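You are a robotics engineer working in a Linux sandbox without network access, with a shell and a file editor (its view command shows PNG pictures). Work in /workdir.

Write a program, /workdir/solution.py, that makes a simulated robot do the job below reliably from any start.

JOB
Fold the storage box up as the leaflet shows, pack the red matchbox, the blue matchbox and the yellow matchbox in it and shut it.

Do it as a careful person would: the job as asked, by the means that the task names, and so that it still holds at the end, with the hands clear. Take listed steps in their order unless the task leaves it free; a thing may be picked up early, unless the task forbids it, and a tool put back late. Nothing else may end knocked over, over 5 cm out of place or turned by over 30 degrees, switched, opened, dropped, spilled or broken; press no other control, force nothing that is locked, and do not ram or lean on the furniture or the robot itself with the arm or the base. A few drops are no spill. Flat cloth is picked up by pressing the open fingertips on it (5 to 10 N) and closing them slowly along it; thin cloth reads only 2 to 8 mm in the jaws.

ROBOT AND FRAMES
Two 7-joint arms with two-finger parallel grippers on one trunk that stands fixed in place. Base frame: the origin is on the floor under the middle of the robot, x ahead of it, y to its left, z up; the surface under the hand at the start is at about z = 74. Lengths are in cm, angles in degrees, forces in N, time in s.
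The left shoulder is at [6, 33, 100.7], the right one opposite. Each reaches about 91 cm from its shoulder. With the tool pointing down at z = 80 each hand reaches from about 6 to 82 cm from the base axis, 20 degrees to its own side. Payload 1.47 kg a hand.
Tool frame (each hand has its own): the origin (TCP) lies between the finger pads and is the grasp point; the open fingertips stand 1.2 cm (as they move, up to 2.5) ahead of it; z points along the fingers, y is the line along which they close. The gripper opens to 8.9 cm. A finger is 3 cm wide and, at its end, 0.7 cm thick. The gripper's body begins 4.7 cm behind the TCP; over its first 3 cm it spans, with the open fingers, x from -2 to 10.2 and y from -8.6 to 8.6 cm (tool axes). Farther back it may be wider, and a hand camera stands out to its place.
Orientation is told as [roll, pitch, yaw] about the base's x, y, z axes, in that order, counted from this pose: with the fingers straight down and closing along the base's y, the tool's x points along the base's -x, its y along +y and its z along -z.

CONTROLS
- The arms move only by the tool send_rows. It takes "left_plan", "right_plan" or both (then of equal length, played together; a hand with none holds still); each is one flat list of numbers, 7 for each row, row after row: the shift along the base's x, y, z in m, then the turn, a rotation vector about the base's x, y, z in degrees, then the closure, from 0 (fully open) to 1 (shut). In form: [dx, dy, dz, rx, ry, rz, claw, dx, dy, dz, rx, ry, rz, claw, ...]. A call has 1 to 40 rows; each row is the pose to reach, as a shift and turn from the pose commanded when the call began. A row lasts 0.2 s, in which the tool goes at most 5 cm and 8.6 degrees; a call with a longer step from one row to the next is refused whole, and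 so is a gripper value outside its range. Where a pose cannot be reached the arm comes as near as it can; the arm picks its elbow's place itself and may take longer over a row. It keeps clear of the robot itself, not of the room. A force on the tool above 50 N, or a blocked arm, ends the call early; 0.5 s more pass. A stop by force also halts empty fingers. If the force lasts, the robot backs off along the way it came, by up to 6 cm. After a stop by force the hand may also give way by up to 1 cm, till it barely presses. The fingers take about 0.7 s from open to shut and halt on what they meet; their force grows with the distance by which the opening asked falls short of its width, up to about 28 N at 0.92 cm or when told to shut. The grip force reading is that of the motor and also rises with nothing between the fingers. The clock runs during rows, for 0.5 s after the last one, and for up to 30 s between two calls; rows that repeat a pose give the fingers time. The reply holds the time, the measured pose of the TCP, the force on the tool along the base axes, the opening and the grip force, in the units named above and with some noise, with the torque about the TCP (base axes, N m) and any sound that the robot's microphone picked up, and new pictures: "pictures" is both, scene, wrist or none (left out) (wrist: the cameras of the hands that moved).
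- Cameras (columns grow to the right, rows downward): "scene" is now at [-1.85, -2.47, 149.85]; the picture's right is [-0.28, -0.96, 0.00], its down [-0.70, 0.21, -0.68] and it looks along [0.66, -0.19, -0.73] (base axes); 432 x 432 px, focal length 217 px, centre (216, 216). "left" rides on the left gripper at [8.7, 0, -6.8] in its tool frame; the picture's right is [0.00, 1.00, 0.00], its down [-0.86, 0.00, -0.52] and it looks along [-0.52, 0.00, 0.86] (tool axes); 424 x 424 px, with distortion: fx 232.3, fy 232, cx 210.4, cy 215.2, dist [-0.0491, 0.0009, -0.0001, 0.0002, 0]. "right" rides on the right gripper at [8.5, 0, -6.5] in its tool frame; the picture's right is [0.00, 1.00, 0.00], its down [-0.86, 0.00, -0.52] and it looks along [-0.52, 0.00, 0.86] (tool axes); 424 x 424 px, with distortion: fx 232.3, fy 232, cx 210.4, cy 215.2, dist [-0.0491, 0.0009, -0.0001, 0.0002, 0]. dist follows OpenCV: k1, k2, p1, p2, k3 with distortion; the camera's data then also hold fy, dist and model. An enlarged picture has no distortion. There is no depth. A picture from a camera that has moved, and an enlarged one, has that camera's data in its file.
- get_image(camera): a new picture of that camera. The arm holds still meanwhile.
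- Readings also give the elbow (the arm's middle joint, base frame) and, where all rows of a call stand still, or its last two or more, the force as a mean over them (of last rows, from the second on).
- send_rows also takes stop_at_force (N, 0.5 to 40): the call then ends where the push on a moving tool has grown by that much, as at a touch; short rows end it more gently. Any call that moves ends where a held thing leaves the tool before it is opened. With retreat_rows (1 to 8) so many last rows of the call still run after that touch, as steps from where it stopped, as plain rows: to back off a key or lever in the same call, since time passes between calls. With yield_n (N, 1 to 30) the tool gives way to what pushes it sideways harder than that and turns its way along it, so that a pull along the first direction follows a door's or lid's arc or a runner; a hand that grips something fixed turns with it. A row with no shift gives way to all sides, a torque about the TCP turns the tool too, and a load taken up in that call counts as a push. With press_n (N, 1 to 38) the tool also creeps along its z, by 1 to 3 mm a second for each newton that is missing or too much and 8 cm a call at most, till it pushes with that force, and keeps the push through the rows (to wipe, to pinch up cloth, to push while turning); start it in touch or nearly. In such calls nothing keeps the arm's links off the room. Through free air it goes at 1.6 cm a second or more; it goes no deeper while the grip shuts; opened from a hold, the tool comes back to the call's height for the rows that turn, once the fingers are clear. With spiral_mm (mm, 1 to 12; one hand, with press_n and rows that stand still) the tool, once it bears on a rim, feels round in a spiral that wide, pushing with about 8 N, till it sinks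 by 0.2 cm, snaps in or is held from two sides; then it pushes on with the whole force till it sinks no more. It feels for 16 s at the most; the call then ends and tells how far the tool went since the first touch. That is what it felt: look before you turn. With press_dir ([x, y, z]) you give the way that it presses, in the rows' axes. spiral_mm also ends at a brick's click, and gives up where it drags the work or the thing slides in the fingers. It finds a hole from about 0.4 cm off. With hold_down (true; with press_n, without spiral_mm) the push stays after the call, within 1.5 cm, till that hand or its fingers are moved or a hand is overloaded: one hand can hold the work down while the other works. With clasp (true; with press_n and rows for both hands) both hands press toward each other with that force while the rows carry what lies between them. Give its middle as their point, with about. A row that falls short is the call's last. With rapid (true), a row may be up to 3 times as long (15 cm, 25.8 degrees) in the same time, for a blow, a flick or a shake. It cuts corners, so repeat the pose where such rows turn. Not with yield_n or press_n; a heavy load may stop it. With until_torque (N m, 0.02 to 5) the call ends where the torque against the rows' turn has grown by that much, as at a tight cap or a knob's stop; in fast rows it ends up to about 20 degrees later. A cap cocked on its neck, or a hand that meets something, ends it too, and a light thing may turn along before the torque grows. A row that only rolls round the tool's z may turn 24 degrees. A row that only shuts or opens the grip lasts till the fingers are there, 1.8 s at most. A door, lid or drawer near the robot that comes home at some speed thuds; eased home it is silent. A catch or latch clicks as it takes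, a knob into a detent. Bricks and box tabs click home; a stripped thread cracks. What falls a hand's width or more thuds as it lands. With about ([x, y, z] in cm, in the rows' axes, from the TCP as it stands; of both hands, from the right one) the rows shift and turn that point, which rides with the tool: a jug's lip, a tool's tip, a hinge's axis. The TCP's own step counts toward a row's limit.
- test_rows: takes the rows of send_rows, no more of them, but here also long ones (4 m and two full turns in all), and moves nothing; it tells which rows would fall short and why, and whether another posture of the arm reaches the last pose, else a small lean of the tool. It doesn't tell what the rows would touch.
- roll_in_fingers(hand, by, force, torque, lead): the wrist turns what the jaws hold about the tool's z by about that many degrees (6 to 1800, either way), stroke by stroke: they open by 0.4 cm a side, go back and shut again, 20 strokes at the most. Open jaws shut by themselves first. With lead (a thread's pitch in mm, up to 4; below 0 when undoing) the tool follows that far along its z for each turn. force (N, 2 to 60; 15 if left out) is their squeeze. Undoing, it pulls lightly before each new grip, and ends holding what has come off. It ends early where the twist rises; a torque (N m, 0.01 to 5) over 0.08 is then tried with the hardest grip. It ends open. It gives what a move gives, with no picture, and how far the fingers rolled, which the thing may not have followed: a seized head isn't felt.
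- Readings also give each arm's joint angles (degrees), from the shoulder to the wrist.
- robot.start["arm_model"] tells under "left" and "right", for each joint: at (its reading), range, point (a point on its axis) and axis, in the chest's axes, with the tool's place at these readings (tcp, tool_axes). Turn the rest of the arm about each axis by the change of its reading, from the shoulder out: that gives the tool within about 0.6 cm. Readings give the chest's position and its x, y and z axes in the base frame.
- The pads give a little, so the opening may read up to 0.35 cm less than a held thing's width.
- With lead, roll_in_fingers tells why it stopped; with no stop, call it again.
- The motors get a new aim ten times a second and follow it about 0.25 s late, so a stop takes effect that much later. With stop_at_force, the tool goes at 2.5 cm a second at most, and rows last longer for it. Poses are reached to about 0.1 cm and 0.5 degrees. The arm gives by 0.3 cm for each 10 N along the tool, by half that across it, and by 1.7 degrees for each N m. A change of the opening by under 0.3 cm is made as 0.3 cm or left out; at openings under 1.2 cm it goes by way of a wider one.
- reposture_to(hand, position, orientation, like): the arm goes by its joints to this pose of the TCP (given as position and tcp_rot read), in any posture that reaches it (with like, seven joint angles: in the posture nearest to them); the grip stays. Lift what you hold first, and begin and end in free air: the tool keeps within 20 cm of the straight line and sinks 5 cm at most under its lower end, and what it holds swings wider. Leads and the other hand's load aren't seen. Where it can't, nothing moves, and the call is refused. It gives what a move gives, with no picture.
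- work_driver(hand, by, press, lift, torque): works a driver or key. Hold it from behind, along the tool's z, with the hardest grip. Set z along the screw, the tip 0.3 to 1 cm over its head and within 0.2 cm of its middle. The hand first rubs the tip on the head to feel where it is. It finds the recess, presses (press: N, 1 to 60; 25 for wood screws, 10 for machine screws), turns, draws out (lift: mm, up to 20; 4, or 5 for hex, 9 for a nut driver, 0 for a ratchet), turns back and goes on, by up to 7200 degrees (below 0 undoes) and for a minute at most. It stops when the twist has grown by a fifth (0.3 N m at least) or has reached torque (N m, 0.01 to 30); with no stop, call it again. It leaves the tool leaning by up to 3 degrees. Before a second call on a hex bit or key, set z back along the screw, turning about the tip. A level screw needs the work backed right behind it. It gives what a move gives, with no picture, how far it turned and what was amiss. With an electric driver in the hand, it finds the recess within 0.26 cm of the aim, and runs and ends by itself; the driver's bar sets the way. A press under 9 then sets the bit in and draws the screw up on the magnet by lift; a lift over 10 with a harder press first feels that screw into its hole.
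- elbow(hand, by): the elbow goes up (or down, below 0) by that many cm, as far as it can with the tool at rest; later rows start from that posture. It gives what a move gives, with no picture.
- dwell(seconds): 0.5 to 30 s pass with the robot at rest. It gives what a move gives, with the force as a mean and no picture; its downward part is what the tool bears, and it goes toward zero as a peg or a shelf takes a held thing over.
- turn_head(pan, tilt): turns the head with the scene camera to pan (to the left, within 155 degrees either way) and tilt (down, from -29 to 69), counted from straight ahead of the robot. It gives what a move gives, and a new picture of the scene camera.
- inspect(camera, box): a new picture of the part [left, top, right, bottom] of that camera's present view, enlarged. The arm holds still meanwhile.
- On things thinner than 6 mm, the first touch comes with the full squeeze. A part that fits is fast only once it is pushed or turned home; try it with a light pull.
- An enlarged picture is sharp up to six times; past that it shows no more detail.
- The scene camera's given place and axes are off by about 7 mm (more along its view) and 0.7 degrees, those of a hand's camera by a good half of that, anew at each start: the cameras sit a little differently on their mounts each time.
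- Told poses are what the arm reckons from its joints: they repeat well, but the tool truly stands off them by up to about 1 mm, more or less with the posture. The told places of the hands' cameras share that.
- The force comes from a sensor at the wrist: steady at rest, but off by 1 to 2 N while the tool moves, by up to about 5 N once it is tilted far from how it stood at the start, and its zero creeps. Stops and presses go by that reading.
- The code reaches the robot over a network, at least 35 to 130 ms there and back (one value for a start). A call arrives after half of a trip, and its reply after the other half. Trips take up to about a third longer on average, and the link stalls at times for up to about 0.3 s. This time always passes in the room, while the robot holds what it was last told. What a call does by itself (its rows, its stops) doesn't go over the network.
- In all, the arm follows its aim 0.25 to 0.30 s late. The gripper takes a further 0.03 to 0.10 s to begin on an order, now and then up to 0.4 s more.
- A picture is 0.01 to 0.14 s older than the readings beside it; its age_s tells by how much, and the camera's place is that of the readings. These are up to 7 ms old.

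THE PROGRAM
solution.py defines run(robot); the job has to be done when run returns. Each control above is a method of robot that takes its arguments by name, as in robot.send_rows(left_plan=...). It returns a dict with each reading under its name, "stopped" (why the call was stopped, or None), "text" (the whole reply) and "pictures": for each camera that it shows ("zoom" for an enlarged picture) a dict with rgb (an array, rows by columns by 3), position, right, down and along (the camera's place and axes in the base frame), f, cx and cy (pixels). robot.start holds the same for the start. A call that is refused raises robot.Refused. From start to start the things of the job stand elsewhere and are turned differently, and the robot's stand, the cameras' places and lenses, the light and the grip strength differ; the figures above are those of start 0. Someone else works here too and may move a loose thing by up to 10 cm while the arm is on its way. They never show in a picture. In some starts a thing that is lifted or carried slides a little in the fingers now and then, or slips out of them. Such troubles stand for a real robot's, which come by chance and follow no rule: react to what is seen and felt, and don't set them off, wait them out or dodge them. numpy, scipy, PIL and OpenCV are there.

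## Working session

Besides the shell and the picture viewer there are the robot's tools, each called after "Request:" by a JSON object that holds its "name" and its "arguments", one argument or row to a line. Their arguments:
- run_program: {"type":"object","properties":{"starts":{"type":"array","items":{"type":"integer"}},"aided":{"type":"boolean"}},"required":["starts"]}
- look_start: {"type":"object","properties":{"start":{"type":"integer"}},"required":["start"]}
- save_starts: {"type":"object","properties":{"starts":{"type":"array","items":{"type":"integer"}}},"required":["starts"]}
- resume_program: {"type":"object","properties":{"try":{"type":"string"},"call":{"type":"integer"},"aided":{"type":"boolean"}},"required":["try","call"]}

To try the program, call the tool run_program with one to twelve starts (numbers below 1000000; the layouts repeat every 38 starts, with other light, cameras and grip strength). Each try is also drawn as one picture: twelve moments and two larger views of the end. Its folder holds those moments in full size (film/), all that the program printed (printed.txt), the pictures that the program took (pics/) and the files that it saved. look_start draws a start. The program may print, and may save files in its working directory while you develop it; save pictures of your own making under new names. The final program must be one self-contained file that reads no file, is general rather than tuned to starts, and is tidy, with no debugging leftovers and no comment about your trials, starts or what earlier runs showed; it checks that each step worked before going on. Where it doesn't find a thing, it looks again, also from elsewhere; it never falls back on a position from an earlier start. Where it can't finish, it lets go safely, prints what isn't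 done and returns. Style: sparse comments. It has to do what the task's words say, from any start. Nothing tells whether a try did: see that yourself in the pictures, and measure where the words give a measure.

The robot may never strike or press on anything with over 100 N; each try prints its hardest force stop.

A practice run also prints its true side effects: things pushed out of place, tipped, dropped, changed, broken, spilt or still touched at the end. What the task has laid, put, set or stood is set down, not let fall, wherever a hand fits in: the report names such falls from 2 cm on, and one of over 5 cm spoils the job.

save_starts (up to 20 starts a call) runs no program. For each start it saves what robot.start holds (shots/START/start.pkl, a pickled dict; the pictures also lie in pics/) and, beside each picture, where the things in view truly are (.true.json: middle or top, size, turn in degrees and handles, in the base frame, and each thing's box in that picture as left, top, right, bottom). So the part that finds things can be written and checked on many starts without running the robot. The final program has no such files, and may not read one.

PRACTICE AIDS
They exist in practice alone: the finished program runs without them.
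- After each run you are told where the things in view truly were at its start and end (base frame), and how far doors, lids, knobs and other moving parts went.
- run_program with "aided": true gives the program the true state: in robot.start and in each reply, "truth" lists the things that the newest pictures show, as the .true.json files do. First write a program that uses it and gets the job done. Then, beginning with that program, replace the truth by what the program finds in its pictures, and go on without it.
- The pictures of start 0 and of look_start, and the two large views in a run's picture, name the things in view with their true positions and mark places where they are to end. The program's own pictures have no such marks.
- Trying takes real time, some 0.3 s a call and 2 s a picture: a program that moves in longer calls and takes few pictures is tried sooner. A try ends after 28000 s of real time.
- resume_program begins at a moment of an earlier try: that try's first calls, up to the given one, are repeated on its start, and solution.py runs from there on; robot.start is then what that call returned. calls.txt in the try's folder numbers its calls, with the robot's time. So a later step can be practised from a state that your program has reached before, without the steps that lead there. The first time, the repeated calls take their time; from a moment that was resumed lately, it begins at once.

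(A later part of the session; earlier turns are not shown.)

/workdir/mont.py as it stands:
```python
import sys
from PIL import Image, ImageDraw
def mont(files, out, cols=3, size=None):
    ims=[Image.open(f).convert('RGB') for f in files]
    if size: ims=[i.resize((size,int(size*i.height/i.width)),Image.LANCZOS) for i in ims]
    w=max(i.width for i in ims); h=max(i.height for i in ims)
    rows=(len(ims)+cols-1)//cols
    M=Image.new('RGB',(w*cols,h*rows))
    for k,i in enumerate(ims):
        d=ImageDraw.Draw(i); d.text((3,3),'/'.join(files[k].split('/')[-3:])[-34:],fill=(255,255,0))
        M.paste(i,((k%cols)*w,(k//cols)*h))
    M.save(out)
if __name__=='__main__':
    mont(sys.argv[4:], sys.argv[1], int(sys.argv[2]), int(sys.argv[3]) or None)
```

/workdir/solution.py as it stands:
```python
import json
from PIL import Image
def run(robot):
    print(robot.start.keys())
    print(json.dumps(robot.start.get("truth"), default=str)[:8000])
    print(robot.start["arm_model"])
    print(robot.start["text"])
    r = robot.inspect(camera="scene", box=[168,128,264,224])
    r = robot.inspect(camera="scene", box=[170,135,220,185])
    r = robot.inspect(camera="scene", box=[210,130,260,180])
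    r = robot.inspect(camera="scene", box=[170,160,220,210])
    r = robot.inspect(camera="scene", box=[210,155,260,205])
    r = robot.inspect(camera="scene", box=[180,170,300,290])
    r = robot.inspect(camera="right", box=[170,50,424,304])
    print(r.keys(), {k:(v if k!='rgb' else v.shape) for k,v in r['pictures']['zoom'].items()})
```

View /workdir/tmp/m.png

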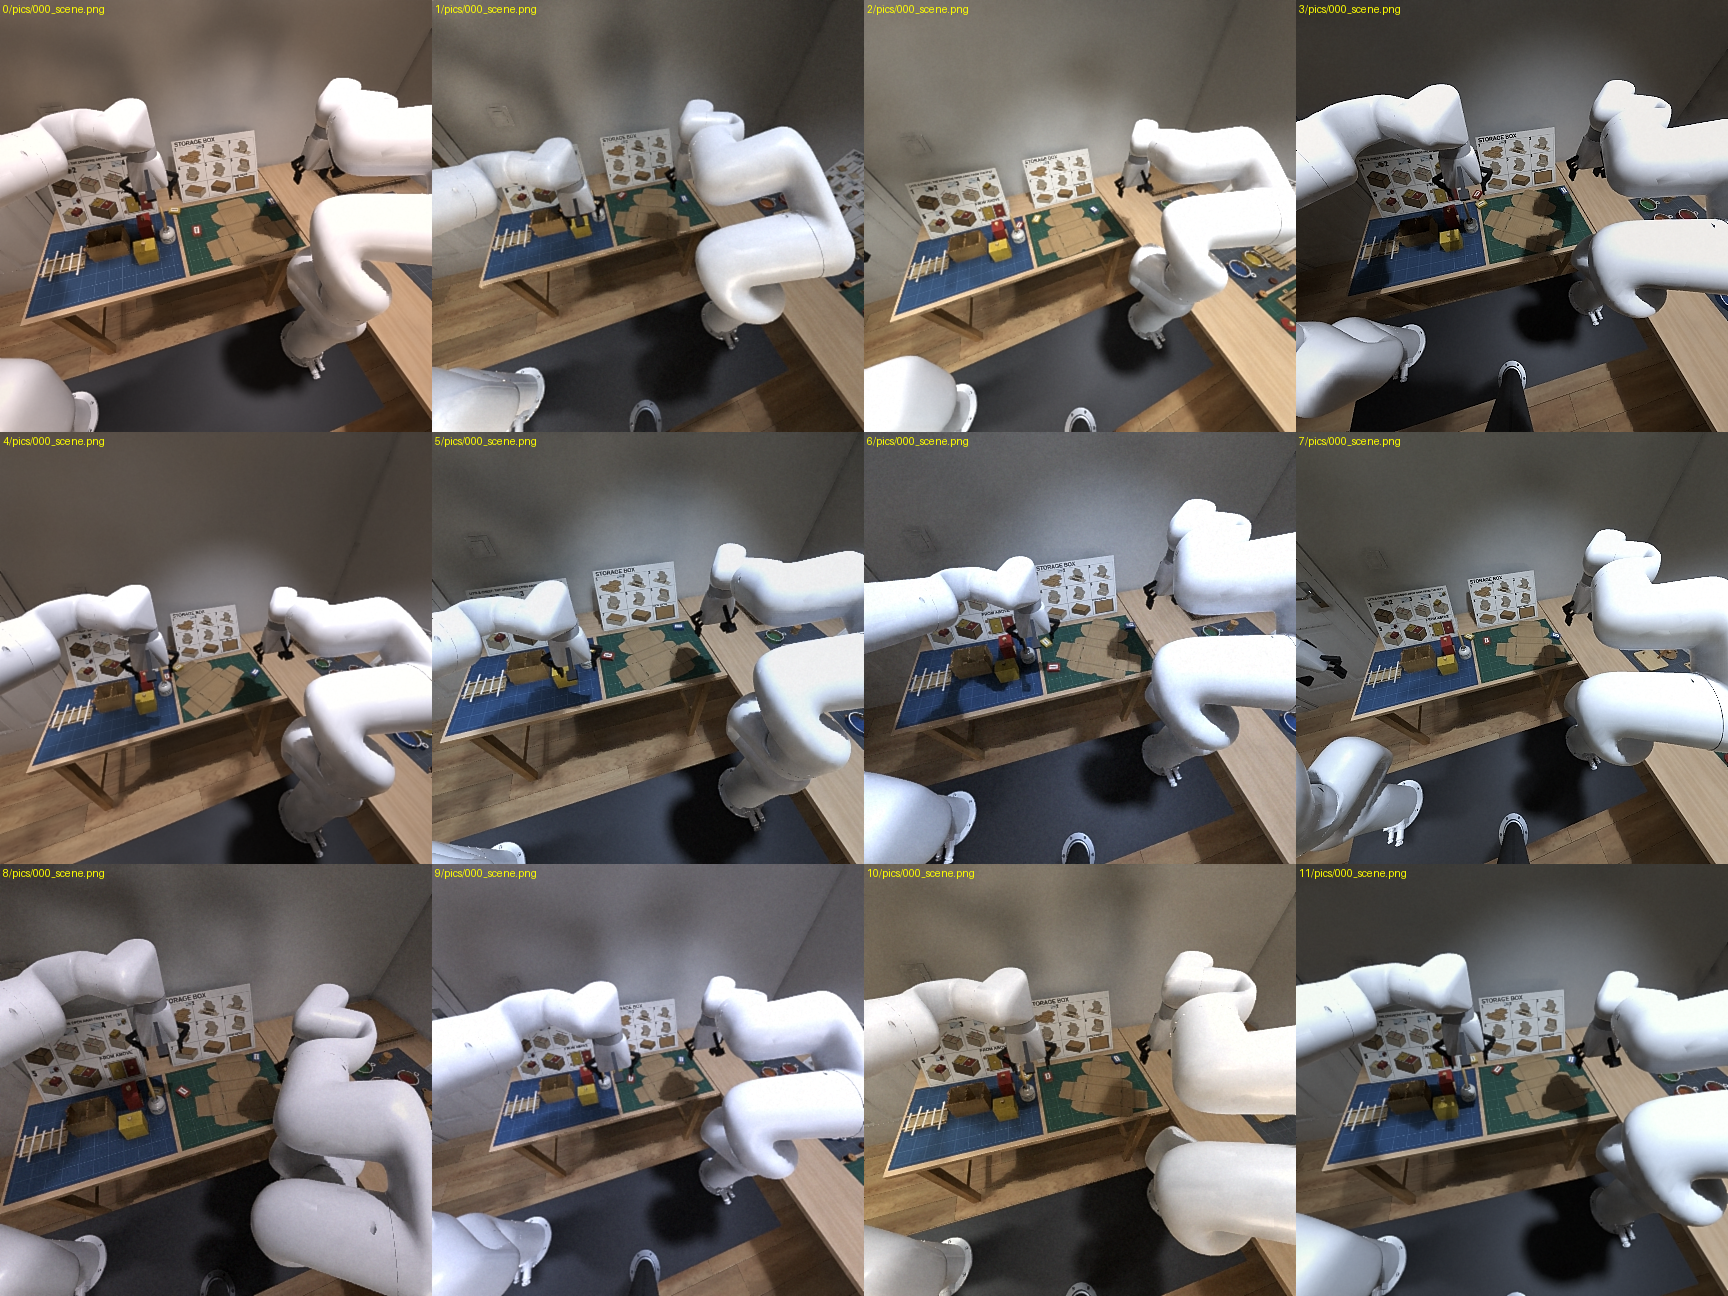

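```bash
cd /workdir; head -c 1500 shots/0/pics/000_scene.true.json; echo; python3 - <<'EOF'
import json,glob,numpy as np,collections
P=collections.defaultdict(list)
for i in range(20):
    T={}
    for c in ['scene','left','right']:
        d=json.load(open(f'shots/{i}/pics/000_{c}.true.json'))
        if isinstance(d,dict): d=d.get('things',d)
        for t in d: T[t['name']]=t
    b=T['storage box']; a=np.radians(b['yaw']); c=np.array(b['centre'])
    R=np.array([[np.cos(a),-np.sin(a),0],[np.sin(a),np.cos(a),0],[0,0,1]])
    for k,t in T.items():
        if k.startswith('storage box '):
            f=lambda p:(np.array(p)-c)@R
            if 'pivot' in t:
                P[k].append(np.r_[f(t['centre']),f(t['pivot']),np.array(t['axis'])@R,f(t['handles'][0]) if 'handles' in t else [0,0,0],t['now'],t['shut_open']])
            else: P[k].append(np.r_[f(t['top']),t['size']])
np.set_printoptions(precision=2,suppress=True,linewidth=200)
for k,v in P.items(): print(k,len(v),np.mean(v,0))
EOF
```

```text
{"time_s": 0.0, "things": [{"name": "storage box", "centre": [48.3, -33.9, 74.1], "size": [17.1, 10.7, 0.2], "yaw": -85.0, "tilt": 0, "foot_top_z": [74.0, 74.2], "box": [230, 225, 275, 254]}, {"name": "red matchbox", "centre": [58.5, -11.3, 74.8], "size": [5.4, 3.8, 1.7], "yaw": -7.0, "tilt": 0, "foot_top_z": [74.0, 75.7], "box": [192, 225, 202, 238]}, {"name": "storage box inside", "top": [48.7, -33.9, 74.2], "size": [13.2, 8.1], "yaw": -85.0}, {"name": "blue matchbox", "centre": [66.4, -51.8, 74.8], "size": [5.4, 3.8, 1.7], "yaw": -1.0, "tilt": 0, "foot_top_z": [74.0, 75.7], "box": [265, 197, 277, 208]}, {"name": "yellow matchbox", "centre": [74.0, -3.6, 74.8], "size": [5.4, 3.8, 1.7], "yaw": -108.0, "tilt": 0, "foot_top_z": [74.0, 75.7], "box": [168, 207, 181, 215]}, {"name":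 "short paste brush", "centre": [59.4, 1.5, 83.6], "size": [1.3, 1.3, 16.8], "yaw": -90.0, "tilt": 6, "foot_top_z": [75.1, 92.0], "box": [160, 207, 168, 232]}, {"name": "yellow little drawer", "centre": [51.0, 10.5, 79.2], "size": [5.5, 7.9, 10.3], "yaw": 0.0, "tilt": 0, "foot_top_z": [74.0, 84.3], "box": [133, 238, 160, 265]}, {"name": "glue pot", "centre": [58.5, 1.5, 77.3], "size": [6.4, 6.4, 6.6], "yaw": -90.0, "tilt": 0, "foot_top_z": [74.0, 80.6], "box": [159, 226, 176, 244]}, {"name": "red little drawer", "centre": [64.5, 10.0, 79.2], "size": [5.5, 7.9, 10.3], "yaw": -86.0, "tilt": 0, "foot_top_z": [74.0, 84.3], "box": [136, 212, 155, 240]}, {"name": "storage box right wall top", "centre": [49.5
storage box inside 20 [ 0.    0.41  0.1  13.2   8.1 ]
storage box right wall top 19 [14.23  0.01  0.   13.99  0.02  0.    0.   -1.    0.    0.    0.    0.    0.   90.    0.  ]
storage box right front ear 16 [10.67 -7.86  0.    8.34 -8.07  0.    0.   -1.    0.   12.5  -7.48  0.    0.   90.    0.  ]
storage box right inner wall 18 [17.1   0.02  0.   14.46  0.02  0.    0.   -1.    0.   18.99  0.03  0.    0.   90.    0.  ]
storage box right outer wall 18 [11.3   0.02  0.    8.59  0.    0.    0.   -1.    0.    0.    0.    0.    0.   90.    0.  ]
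storage box right back ear 11 [10.67  7.91  0.    8.34  8.14  0.   -0.   -1.    0.   12.49  7.52  0.    0.   90.    0.  ]
storage box front wall 16 [ 0.01 -7.99  0.    0.01 -5.33  0.   -1.   -0.    0.    0.    0.    0.    0.   90.    0.  ]
storage box left inner wall 13 [-17.11   0.02   0.   -14.49   0.02   0.     0.     1.     0.   -19.01   0.04   0.     0.    90.     0.  ]
storage box left front ear 12 [-10.68  -7.87   0.    -8.35  -8.09   0.    -0.     1.     0.   -12.48  -7.5    0.     0.    90.     0.  ]
storage box right lid wing 4 [ 9.78 16.15  0.    7.78 15.91  0.   -0.   -1.    0.   11.58 17.27  0.    0.   90.    0.  ]
storage box back wall 5 [-0.04  8.07  0.   -0.05  5.37  0.    1.    0.    0.    0.    0.    0.    0.   90.    0.  ]
storage box left wall top 10 [-14.26   0.03   0.   -13.97   0.02   0.     0.     1.     0.     0.     0.     0.     0.    90.     0.  ]
storage box left outer wall 6 [-11.3    0.01   0.    -8.57   0.01   0.    -0.     1.     0.     0.     0.     0.     0.    90.     0.  ]
storage box left back ear 2 [-10.72   7.91   0.    -8.35   8.13   0.     0.     1.     0.   -12.5    7.51   0.     0.    90.     0.  ]
storage box left lid wing 1 [ -9.83  16.16   0.    -7.88  15.89   0.     0.     1.     0.   -11.61  17.28   0.     0.    90.     0.  ]
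```

```bash
cd /workdir; python3 -c "
import numpy,scipy,cv2,PIL;print(numpy.__version__,scipy.__version__,cv2.__version__,PIL.__version__)"; python3 -c "import matplotlib; print(matplotlib.__version__)"; mkdir -p dev; cat > dev/lib.py <<'EOF'
import numpy as np, cv2, json, pickle
from scipy.spatial.transform import Rotation as Rot
np.set_printoptions(precision=2, suppress=True, linewidth=200)
R0 = np.diag([-1., 1., -1.])
def rot(axis, deg):
    a = np.array({'x': [1, 0, 0], 'y': [0, 1, 0], 'z': [0, 0, 1]}[axis] if isinstance(axis, str) else axis, float)
    return Rot.from_rotvec(a / np.linalg.norm(a) * np.radians(deg)).as_matrix()
def rpy(r, p, y): return Rot.from_euler('xyz', [r, p, y], degrees=True).as_matrix() @ R0
def to_rpy(R): return Rot.from_matrix(R @ R0).as_euler('xyz', degrees=True)
def rv(R): return np.degrees(Rot.from_matrix(R).as_rotvec())
def V(*a): return np.array(a, float)

class Bot:
    def __init__(s, robot):
        s.robot = robot; s.last = robot.start; s.cmd = {}; s.truth = {}; s.n = 0
        s.note(robot.start)
        for h in ('left', 'right'):
            s.cmd[h] = [s.pos(h), s.ori(h), float(np.clip(1 - s.last[h + '_grip_width'] / 8.88, 0, 1))]
    def note(s, r):
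        if 'left_position' in r: s.last = r
        for t in r.get('truth', []) or []: s.truth[t['name']] = t
        return r
    def pos(s, h): return np.array(s.last[h + '_position'], float)
    def ori(s, h): return rpy(*s.last[h + '_tcp_rot'])
    def force(s, h): return np.array(s.last[h + '_wrist_force'], float)
    def sync(s, h): s.cmd[h][0], s.cmd[h][1] = s.pos(h), s.ori(h)
    def move(s, paths, v=4.0, w=8.0, hold=0, **kw):
        """paths: hand -> list of (p, R, closure), same length for both"""
        hands = list(paths); n = max(len(p) for p in paths.values())
        cur = {h: list(s.cmd[h]) for h in hands}; rows = {h: [] for h in hands}
        for k in range(n):
            tg = {}
            for h in hands:
                t = paths[h][min(k, len(paths[h]) - 1)]
                tg[h] = [cur[h][i] if i >= len(t) or t[i] is None else t[i] for i in range(3)]
            m = max(1, *[int(np.ceil(max(np.linalg.norm(tg[h][0] - cur[h][0]) / v, np.linalg.norm(rv(tg[h][1] @ cur[h][1].T)) / w, abs(tg[h][2]-cur[h][2])/0.3) - 1e-6)) for h in hands])
            for h in hands:
                d = rv(tg[h][1] @ cur[h][1].T)
                for j in range(1, m + 1):
                    f = j / m
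                    rows[h].append((cur[h][0] + f * (tg[h][0] - cur[h][0]), Rot.from_rotvec(np.radians(d * f)).as_matrix() @ cur[h][1], cur[h][2] + f * (tg[h][2] - cur[h][2])))
                cur[h] = tg[h]
        for h in hands: rows[h] += [rows[h][-1]] * hold
        N = len(rows[hands[0]])
        for a in range(0, N, 40):
            args = {}
            for h in hands:
                p0, Q, _ = s.cmd[h]
                args[h + '_plan'] = [float(x) for p, R, c in rows[h][a:a + 40] for x in (*((p - p0) / 100), *rv(R @ Q.T), min(1, max(0, c)))]
            r = s.note(s.robot.send_rows(**args, **kw)); s.n += 1
            for h in hands:
                s.cmd[h] = list(rows[h][a:a + 40][-1])
                e = np.linalg.norm(s.cmd[h][0] - s.pos(h)); ea = np.linalg.norm(rv(s.cmd[h][1] @ s.ori(h).T))
                if r['stopped'] or 'press_n' in kw or 'yield_n' in kw: s.sync(h)
                elif e > 0.5 or ea > 2: print('  SHORT', h, round(e, 2), round(ea, 1), extra(r))
            if r['stopped']: break
        return r
    def go(s, h, p=None, R=None, c=None, **kw): return s.move({h: [(None if p is None else np.array(p, float), R, c)]}, **kw)
    def show(s, tag=''):
        r = s.last
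        print(tag, 't', r['t'], ' | '.join('%s p%s r%s F%s w%.2f' % (h[0], s.pos(h), V(*r[h + '_tcp_rot']).round(0), s.force(h), r[h + '_grip_width']) for h in ('left', 'right')), r['stopped'] or '', extra(r))
    def angles(s, r):
        return ', '.join('%s %.0f' % (t['name'][12:], t['now']) for t in r.get('truth', []) if 'now' in t and t['name'].startswith('storage box'))
    def frame(s):
        b = s.truth['storage box']; R = rot('z', b['yaw']); c = V(*b['centre']); c[2] = 74.0
        return c, R
KNOWN = ('t:', 'left_', 'right_', 'chest', 'head pan')
def extra(r): return ' '.join(l for l in r['text'].split('\n') if not l.startswith(KNOWN))[:300]
EOF
cat > mk.sh <<'EOF'
#!/bin/bash
cd /workdir; cat dev/lib.py "$@" > solution.py; python3 -m py_compile solution.py
EOF
chmod +x mk.sh
cat > dev/e1.py <<'EOF'
def run(robot):
    b = Bot(robot); c, B = b.frame()
    b.go('left', [45, 25, 108])
    # camera straight down over the blank
    R = rot('z', 5) @ rpy(0, 31.1, 0)
    cam = c + B @ V(0, 7, 30)
    b.go('right', cam - R @ V(8.5, 0, -6.5), R); b.show()
    r = robot.get_image(camera='right'); print(b.angles(r))
    for box in ([20,20,232,232],[192,20,404,232],[20,150,232,362],[192,150,404,362]):
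        r = robot.inspect(camera='right', box=box); print(b.angles(r))
    b.go('right', [62, -30, 98], rpy(0, -25, 0)); b.show()
    r = robot.get_image(camera='right')
    r = robot.inspect(camera='right', box=[100,60,324,284])
    # see the left gripper with the right camera
    b.move({'right': [(V(35, -25, 105), rpy(0, -59, 0) , 0)], 'left': [(V(62, -20, 108), rpy(0, 0, 0), 0)]}); b.show()
    robot.get_image(camera='right')
    b.go('left', c=1, hold=3); b.show()
    robot.get_image(camera='right')
    robot.get_image(camera='left')
    b.go('left', R=rpy(0, 0, -90)); b.show()
    robot.get_image(camera='right')
    robot.get_image(camera='scene')
EOF
./mk.sh dev/e1.py
```

```text
2.3.5 1.16.1 4.12.0 12.3.0Traceback (most recent call last):
  File "<string>", line 1, in <module>
    import matplotlib; print(matplotlib.__version__)
    ^^^^^^^^^^^^^^^^^
ModuleNotFoundError: No module named 'matplotlib'
```

Request:
{"name": "run_program", "arguments": {
  "starts": [0],
  "aided": true
}}

```text
start 0: the program ran to its end; ended at 17 s after 18 calls; force stops 0; side effects: none; picture: runs/003_start0/film.png
truly, at the start (base frame, cm): storage box middle [48.3, -33.9, 74.1], turned -85.0 degrees; red matchbox middle [58.5, -11.3, 74.8], turned -7.0 degrees; storage box inside top [48.7, -33.9, 74.2], turned -85.0 degrees; blue matchbox middle [66.4, -51.8, 74.8], turned -1.0 degrees; yellow matchbox middle [74.0, -3.6, 74.8], turned -108.0 degrees; short paste brush middle [59.4, 1.5, 83.6], turned -90.0 degrees; yellow little drawer middle [51.0, 10.5, 79.2], turned 0.0 degrees; glue pot middle [58.5, 1.5, 77.3], turned -90.0 degrees; red little drawer middle [64.5, 10.0, 79.2], turned -86.0 degrees; storage box right wall top middle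 [49.5, -48.1, 74.1], turned to 0.0 degrees (shut 90.0, open 0.0); storage box right front ear middle [41.4, -45.2, 74.1], turned to -0.0 degrees (shut 90.0, open 0.0); storage box right inner wall middle [49.8, -51.0, 74.1], turned to 0.0 degrees (shut 90.0, open 0.0); storage box right outer wall middle [49.3, -45.2, 74.1], turned to -0.0 degrees (shut 90.0, open 0.0); storage box right back ear middle [57.1, -43.9, 74.1], turned to 0.0 degrees (shut 90.0, open 0.0); storage box front wall middle [40.3, -34.6, 74.1], turned to 0.0 degrees (shut 90.0, open 0.0); storage box left inner wall middle [46.9, -16.9, 74.1], turned to 0.0 degrees (shut 90.0, open 0.0)
truly, at the end (base frame, cm): storage box middle [48.3, -33.9, 74.1], turned -85.0 degrees; red matchbox middle [58.5, -11.3, 74.8], turned -7.0 degrees; storage box inside top [48.7, -33.9, 74.2], turned -85.0 degrees; blue matchbox middle [66.4, -51.8, 74.8], turned -1.0 degrees; yellow matchbox middle [74.0, -3.6, 74.8], turned -108.0 degrees; short paste brush middle [59.4, 1.5, 83.6], turned -90.0 degrees; storage box left front ear middle [39.6, -24.0, 74.1], turned to -0.0 degrees (shut 90.0, open 0.0); storage box left outer wall middle [47.4, -22.7, 74.1], turned to -0.0 degrees (shut 90.0, open 0.0); storage box front wall middle [40.3, -34.6, 74.1], turned to 0.0 degrees (shut 90.0, open 0.0); storage box left wall top middle [47.1, -19.8, 74.1], turned to 0.0 degrees (shut 90.0, open 0.0); storage box left inner wall middle [46.9, -16.9, 74.1], turned to 0.0 degrees (shut 90.0, open 0.0); glue pot middle [58.5, 1.5, 77.3], turned -90.0 degrees; storage box left back ear middle [55.3, -22.6, 74.1], turned to 0.0 degrees (shut 90.0, open 0.0); storage box back wall middle [56.3, -33.2, 74.1], turned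 to -0.0 degrees (shut 90.0, open 0.0); yellow little drawer middle [51.0, 10.5, 79.2], turned 0.0 degrees; red little drawer middle [64.5, 10.0, 79.2], turned -86.0 degrees
truly, parts that move: storage box right wall top turns from 90 (shut) to 0 (open) degrees: 0 at the start, 0 to 0 on the way, 0 at the end; storage box right front ear turns from 90 (shut) to 0 (open) degrees: -0 at the start, -0 to -0 on the way, -0 at the end; storage box right inner wall turns from 90 (shut) to 0 (open) degrees: 0 at the start, 0 to 0 on the way, 0 at the end; storage box right outer wall turns from 90 (shut) to 0 (open) degrees: -0 at the start, -0 to -0 on the way, -0 at the end; storage box right back ear turns from 90 (shut) to 0 (open) degrees: 0 at the start, 0 to 0 on the way, 0 at the end; storage box front wall turns from 90 (shut) to 0 (open) degrees: 0 at the start, 0 to 0 on the way, 0 at the end; storage box left inner wall turns from 90 (shut) to 0 (open) degrees: 0 at the start, 0 to 0 on the way, 0 at the end; storage box back wall turns from 90 (shut) to 0 (open) degrees: -0 at the start, -0 to -0 on the way, -0 at the end
lid wing 0, tuck flap -0, right outer wall -0, left outer wall -0, right wall top 0, left wall top 0
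back wall -0, lid -0, right back ear 0, right lid wing 0, left back ear 0, left lid wing 0, tuck flap -0, right outer wall -0, left outer wall -0, right wall top 0, left wall top 0
back wall -0, lid -0, right back ear 0, right lid wing 0, left back ear 0, left lid wing 0, tuck flap -0, right outer wall -0, left outer wall -0, right wall top 0, left wall top 0
 t 8.5 l p[ 44.98  24.98 107.99] r[0. 0. 0.] F[0. 0. 0.] w8.88 | r p[ 61.99 -30.05  98.07] r[  0. -25.   0.] F[0.2 0.  0.1] w8.88  right joints allow a turn about the tool's z of: [30.0, -350.0]
  SHORT right 6.55 7.9 left hand out of reach, approached as far as the arm can: row 10 (row 10: the arm is stretched; short by 3.7 cm and 0.0 degrees) left joints allow a turn about the tool's z of: [30.0, -320.0] right joints allow a turn about the tool's z of: [30.0, -350.0]
  SHORT left 14.77 0.1 left hand out of reach, approached as far as the arm can: row 10 (row 10: the arm is stretched; short by 3.7 cm and 0.0 degrees) left joints allow a turn about the tool's z of: [30.0, -320.0] right joints allow a turn about the tool's z of: [30.0, -350.0]
 t 11.7 l p[ 56.67  -6.23 107.92] r[ 0. -0.  0.] F[ 0.   0.  -0.2] w8.88 | r p[ 41.24 -26.15 103.38] r[ -0. -51.   0.] F[ 0.4  0.1 -0.3] w8.88  left hand out of reach, approached as far as the arm can: row 10 (row 10: the arm is stretched; short by 3.7 cm and 0.0 degrees) left joints allow a turn about the tool's z of: [30.0, -320.0] right joints allow a turn about the tool's z of: [30.0, -350.0]
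  SHORT left 14.77 0.2 left joints allow a turn about the tool's z of: [30.0, -320.0]
 t 14.5 l p[ 56.7   -6.21 107.97] r[-0. -0.  0.] F[-0.1 -0.2  0. ] w0.00 | r p[ 41.25 -26.16 103.42] r[ -0. -51.   0.] F[ 0.5  0.  -0.1] w8.88  left joints allow a turn about the tool's z of: [30.0, -320.0]
  SHORT left 14.95 41.2 left hand out of reach, approached as far as the arm can: row 7 (row 7: joint 7 at its end (1 is at the shoulder); short by 0.2 cm and 4.0 degrees) left joints allow a turn about the tool's z of: [0.0, -350.0]
 t 17.1 l p[ 56.62  -6.05 107.78] r[ -0.  -0. -49.] F[-0.1 -0.2  0.4] w0.00 | r p[ 41.25 -26.15 103.42] r[ -0. -51.   0.] F[ 0.5 -0.3  0. ] w8.88  left hand out of reach, approached as far as the arm can: row 7 (row 7: joint 7 at its end (1 is at the shoulder); short by 0.2 cm and 4.0 degrees) left joints allow a turn about the tool's z of: [0.0, -350.0]
```

```bash
cd /workdir; ls runs/003_start0/pics/*.png | xargs -n1 basename | tr '\n' ' '; python3 mont.py tmp/m.png 3 560 runs/003_start0/pics/001_right.png runs/003_start0/pics/00[6-9]*.png runs/003_start0/pics/01[0-2]*.png
```

```text
000_left.png 000_right.png 000_scene.png 004_right.png 005_zoom.png 006_zoom.png 007_zoom.png 008_zoom.png 010_right.png 011_zoom.png 014_right.png 016_right.png 017_left.png 020_right.png 021_scene.png Traceback (most recent call last):
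  File "/workdir/mont.py", line 14, in <module>
    mont(sys.argv[4:], sys.argv[1], int(sys.argv[2]), int(sys.argv[3]) or None)
    ~~~~^^^^^^^^^^^^^^^^^^^^^^^^^^^^^^^^^^^^^^^^^^^^^^^^^^^^^^^^^^^^^^^^^^^^^^^
  File "/workdir/mont.py", line 4, in mont
    ims=[Image.open(f).convert('RGB') for f in files]
         ~~~~~~~~~~^^^
    fp = builtins.open(filename, "rb")
FileNotFoundError: [Errno 2] No such file or directory: 'runs/003_start0/pics/001_right.png'
```

View /workdir/tmp/m.png

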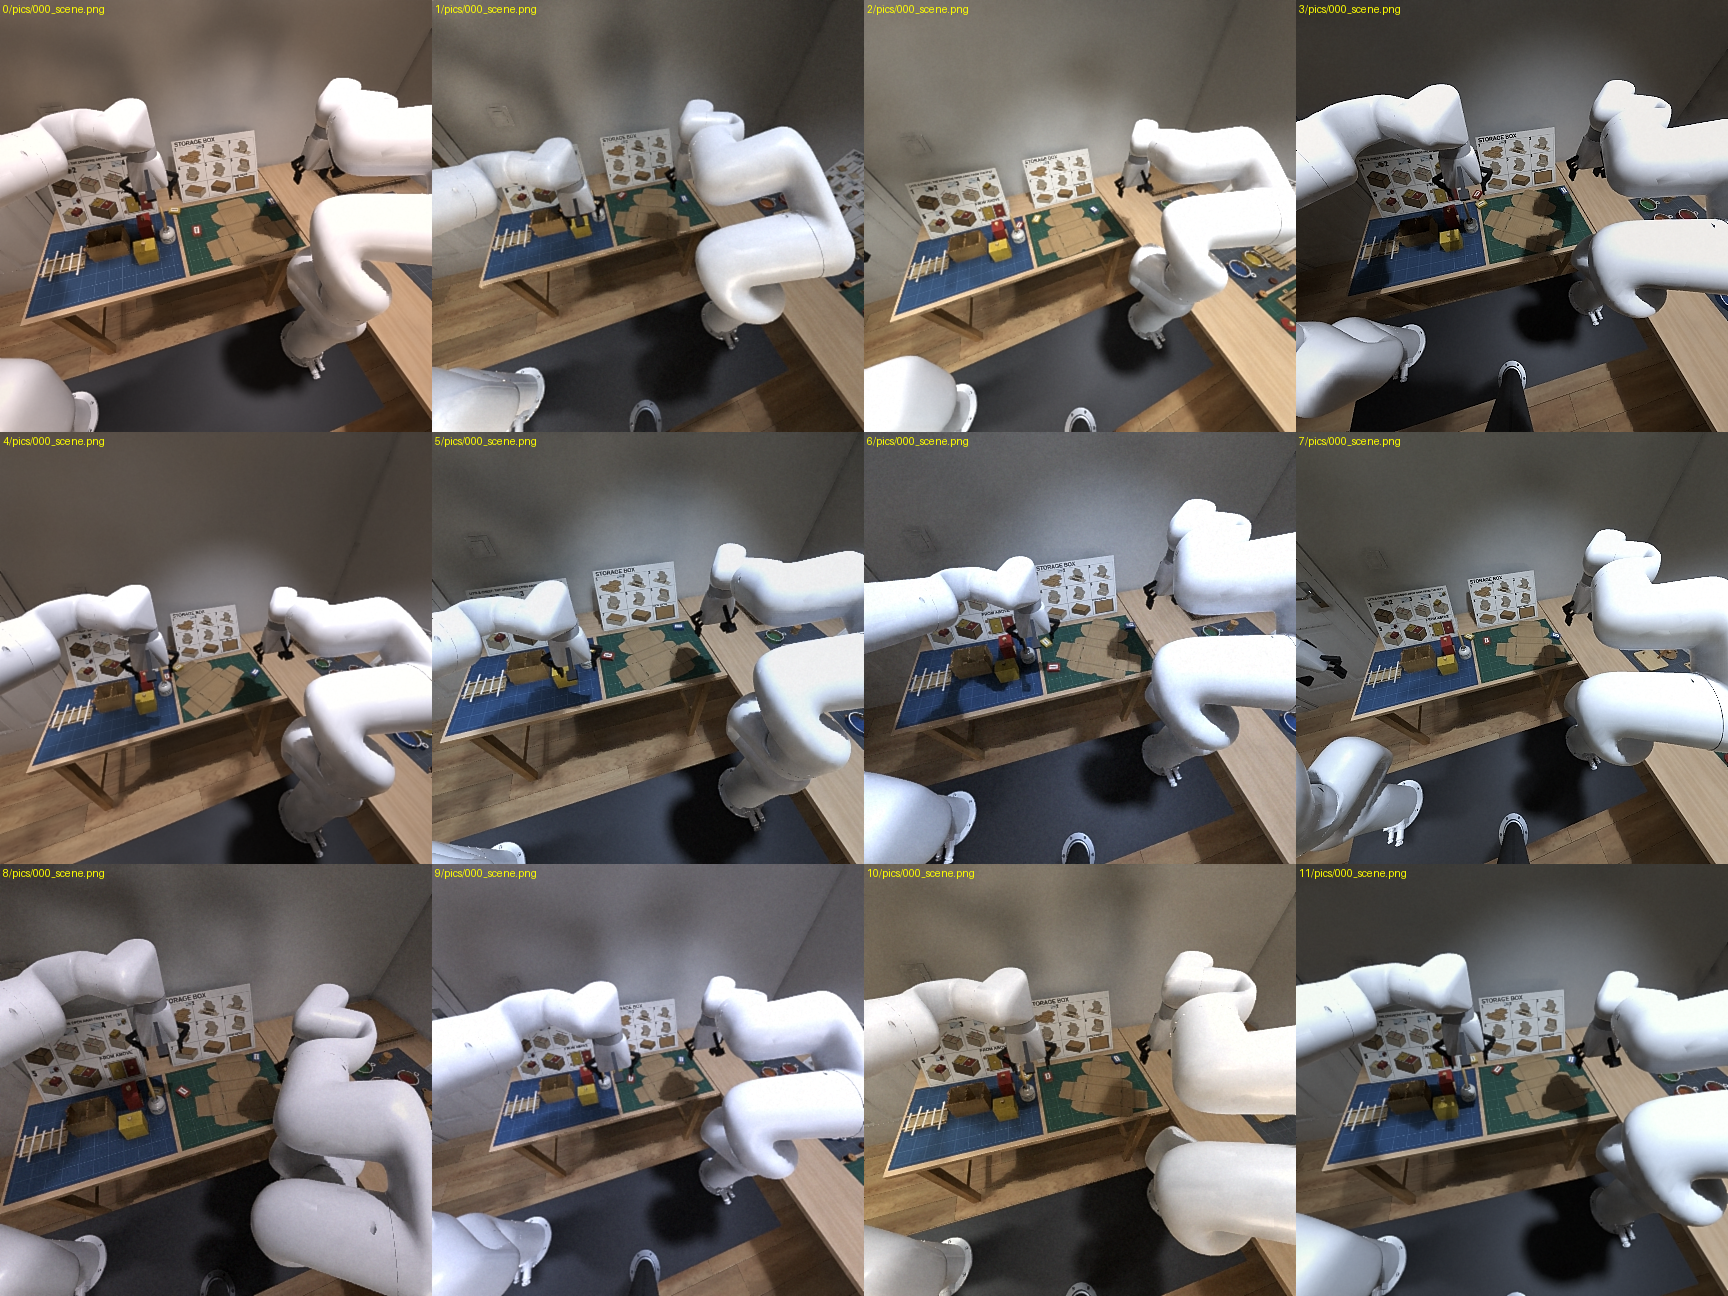

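```bash
cd /workdir; P=runs/003_start0/pics; python3 mont.py tmp/m.png 3 500 $P/004_right.png $P/011_zoom.png $P/014_right.png $P/016_right.png $P/017_left.png $P/020_right.png; grep -v "^ " runs/003_start0/printed.txt | head -5
```

```text
back wall -0, lid -0, right back ear 0, right lid wing 0, left back ear 0, left lid wing 0, tuck flap -0, right outer wall -0, left outer wall -0, right wall top 0, left wall top 0
back wall -0, lid -0, right back ear 0, right lid wing 0, left back ear 0, left lid wing 0, tuck flap -0, right outer wall -0, left outer wall -0, right wall top 0, left wall top 0
back wall -0, lid -0, right back ear 0, right lid wing 0, left back ear 0, left lid wing 0, tuck flap -0, right outer wall -0, left outer wall -0, right wall top 0, left wall top 0
back wall -0, lid -0, right back ear 0, right lid wing 0, left back ear 0, left lid wing 0, tuck flap -0, right outer wall -0, left outer wall -0, right wall top 0, left wall top 0
back wall -0, lid -0, right back ear 0, right lid wing 0, left back ear 0, left lid wing 0, tuck flap -0, right outer wall -0, left outer wall -0, right wall top 0, left wall top 0
```

View /workdir/tmp/m.png

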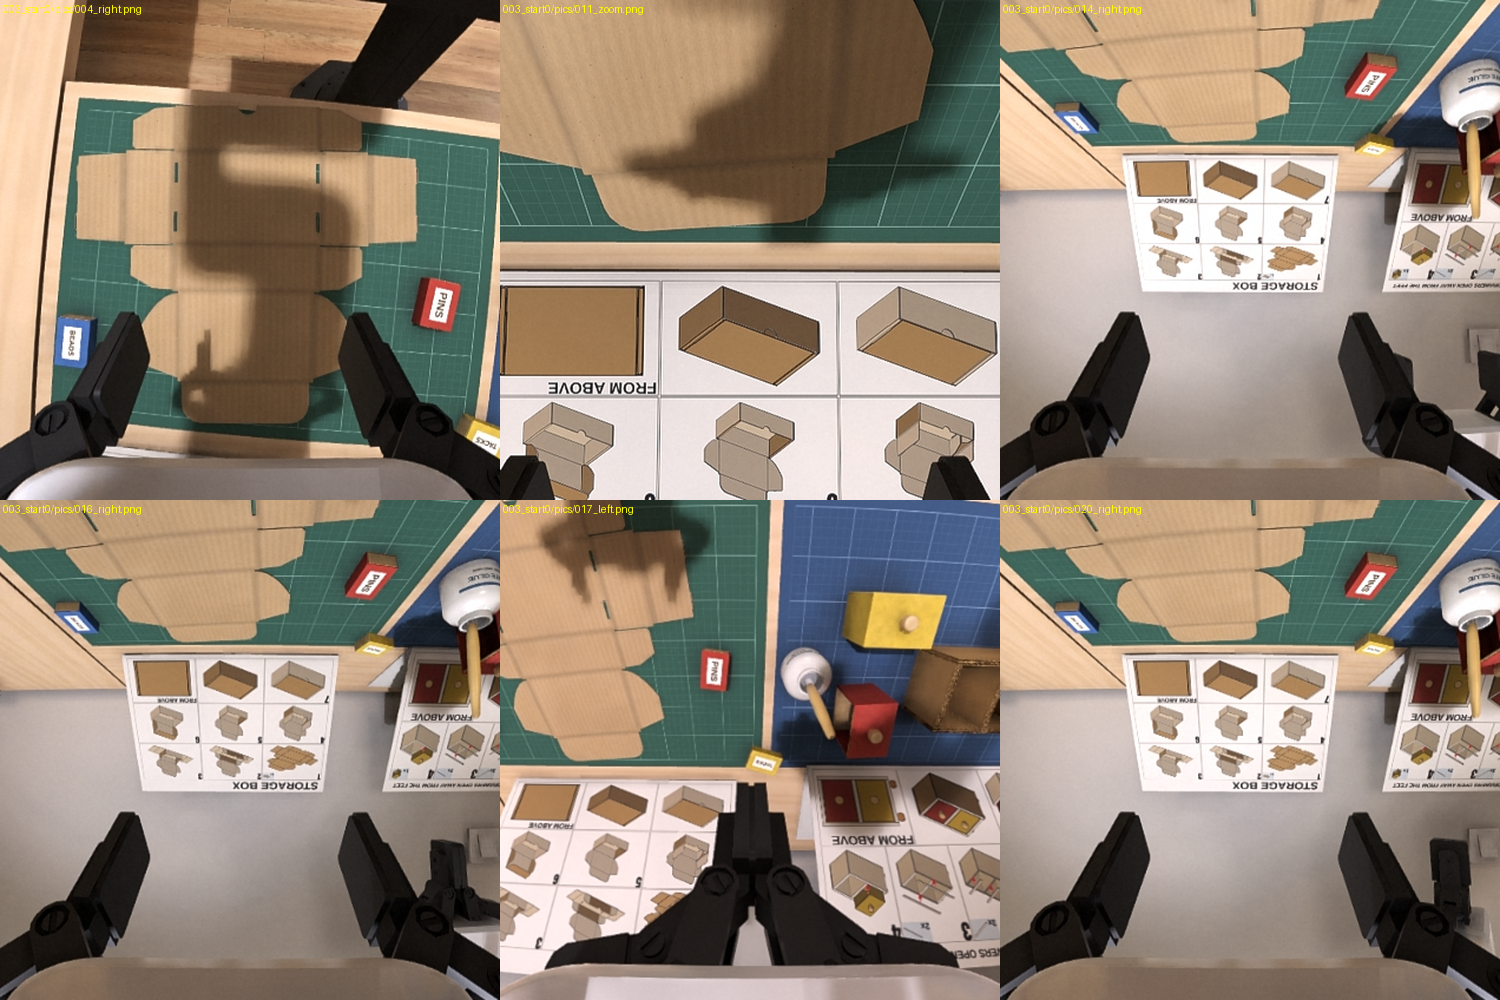

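```bash
cd /workdir; cat > dev/rect.py <<'EOF'
import numpy as np, cv2, json
def load(f):
    d=json.load(open(f[:-4]+'.json')); d['rgb']=cv2.imread(f)[:,:,::-1].copy(); return d
def project(pic,P):
    d=P-np.array(pic['position']); z=d@np.array(pic['along'])
    x=d@np.array(pic['right'])/z; y=d@np.array(pic['down'])/z
    if 'dist' in pic:
        k1,k2,p1,p2,k3=pic['dist']; r=x*x+y*y; s=1+k1*r+k2*r*r+k3*r**3
        x,y=x*s+2*p1*x*y+p2*(r+2*x*x),y*s+p1*(r+2*y*y)+2*p2*x*y
    return np.stack([pic['cx']+pic['f']*x,pic['cy']+pic.get('fy',pic['f'])*y],-1)
def rect(pic,c,yaw,xr,yr,s,z=74.15):
    a=np.radians(yaw); X,Y=np.meshgrid(np.arange(xr[0],xr[1],1/s),np.arange(yr[1],yr[0],-1/s))
    P=np.stack([c[0]+X*np.cos(a)-Y*np.sin(a),c[1]+X*np.sin(a)+Y*np.cos(a),X*0+z],-1)
    uv=project(pic,P).astype(np.float32)-0.5
    return cv2.remap(pic['rgb'],uv[...,0],uv[...,1],cv2.INTER_CUBIC)
EOF
python3 - <<'EOF'
import sys; sys.path.insert(0,'dev')
from rect import *
s=32
ims=[rect(load(f'runs/003_start0/pics/00{k}_zoom.png'),(48.3,-33.9),-85.3,(-22,22),(-12,28),s) for k in (5,6,7,8)]
ims.append(rect(load(f'runs/003_start0/pics/004_right.png'),(48.3,-33.9),-85.3,(-22,22),(-12,28),s))
M=ims[-1].copy()
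for i in ims[:4]:
    m=cv2.erode((i.sum(2)>0).astype(np.uint8),np.ones((7,7)))>0; M[m]=i[m]
M=(255*(M/255.)**0.7).astype(np.uint8)
for x in range(-22,22):
    cv2.line(M,((x+22)*s,0),((x+22)*s,12),(255,255,255)); 
    if x%2==0: cv2.putText(M,str(x),((x+22)*s-8,26),0,0.4,(255,255,0))
for y in range(-12,28):
    cv2.line(M,(0,(28-y)*s),(12,(28-y)*s),(255,255,255))
    if y%2==0: cv2.putText(M,str(y),(14,(28-y)*s+4),0,0.4,(255,255,0))
cv2.imwrite('tmp/r.png',M[:,:,::-1])
EOF
cat > dev/e2.py <<'EOF'
def look(b, h, eye, at, up=(0,0,1)):
    al = V(*at) - V(*eye); al /= np.linalg.norm(al)
    dn = V(*up) - al * (al @ V(*up)); dn /= np.linalg.norm(dn)
    rt = np.cross(dn, al)
    C = np.array([[0, 1, 0], [-0.857, 0, -0.516], [-0.516, 0, 0.857]])
    R = Rot.from_matrix(np.array([rt, dn, al]).T @ C).as_matrix()
    return V(*eye) - R @ V(8.6, 0, -6.6), R
def run(robot):
    b = Bot(robot)
    b.go('left', [45, 25, 108])
    p, R = look(b, 'right', (55, -28, 106), (82, -28, 85))
    b.go('right', p, R); b.show()
    robot.get_image(camera='right')
    for box in ([95,120,215,240],[205,120,325,240],[95,190,215,310],[205,190,325,310]):
        robot.inspect(camera='right', box=box)
    b.move({'right': [(V(42, -35, 100), rpy(0, 0, 0), 0)]})
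    b.move({'left': [(V(50, 0, 104), rpy(0, 0, 0), 0)]})
    p, R = look(b, 'right', (50, -35, 106), (50, 0, 106))
    print(to_rpy(R))
    b.go('right', p, R); b.show()
    robot.inspect(camera='right', box=[112,112,312,312])
    b.go('left', R=rpy(0, 0, 90), c=0, hold=3); b.show()
    robot.inspect(camera='right', box=[112,112,312,312])
    b.go('left', c=1, hold=3); b.show()
    robot.inspect(camera='right', box=[112,112,312,312])
    robot.inspect(camera='right', box=[182,182,242,242])
    b.go('left', R=rpy(0, 0, 0)); b.show()
    robot.inspect(camera='right', box=[112,112,312,312])
    robot.inspect(camera='right', box=[182,182,242,242])
    robot.get_image(camera='right')
    robot.get_image(camera='scene')
EOF
./mk.sh dev/e2.py
```

```text
(no output)
```

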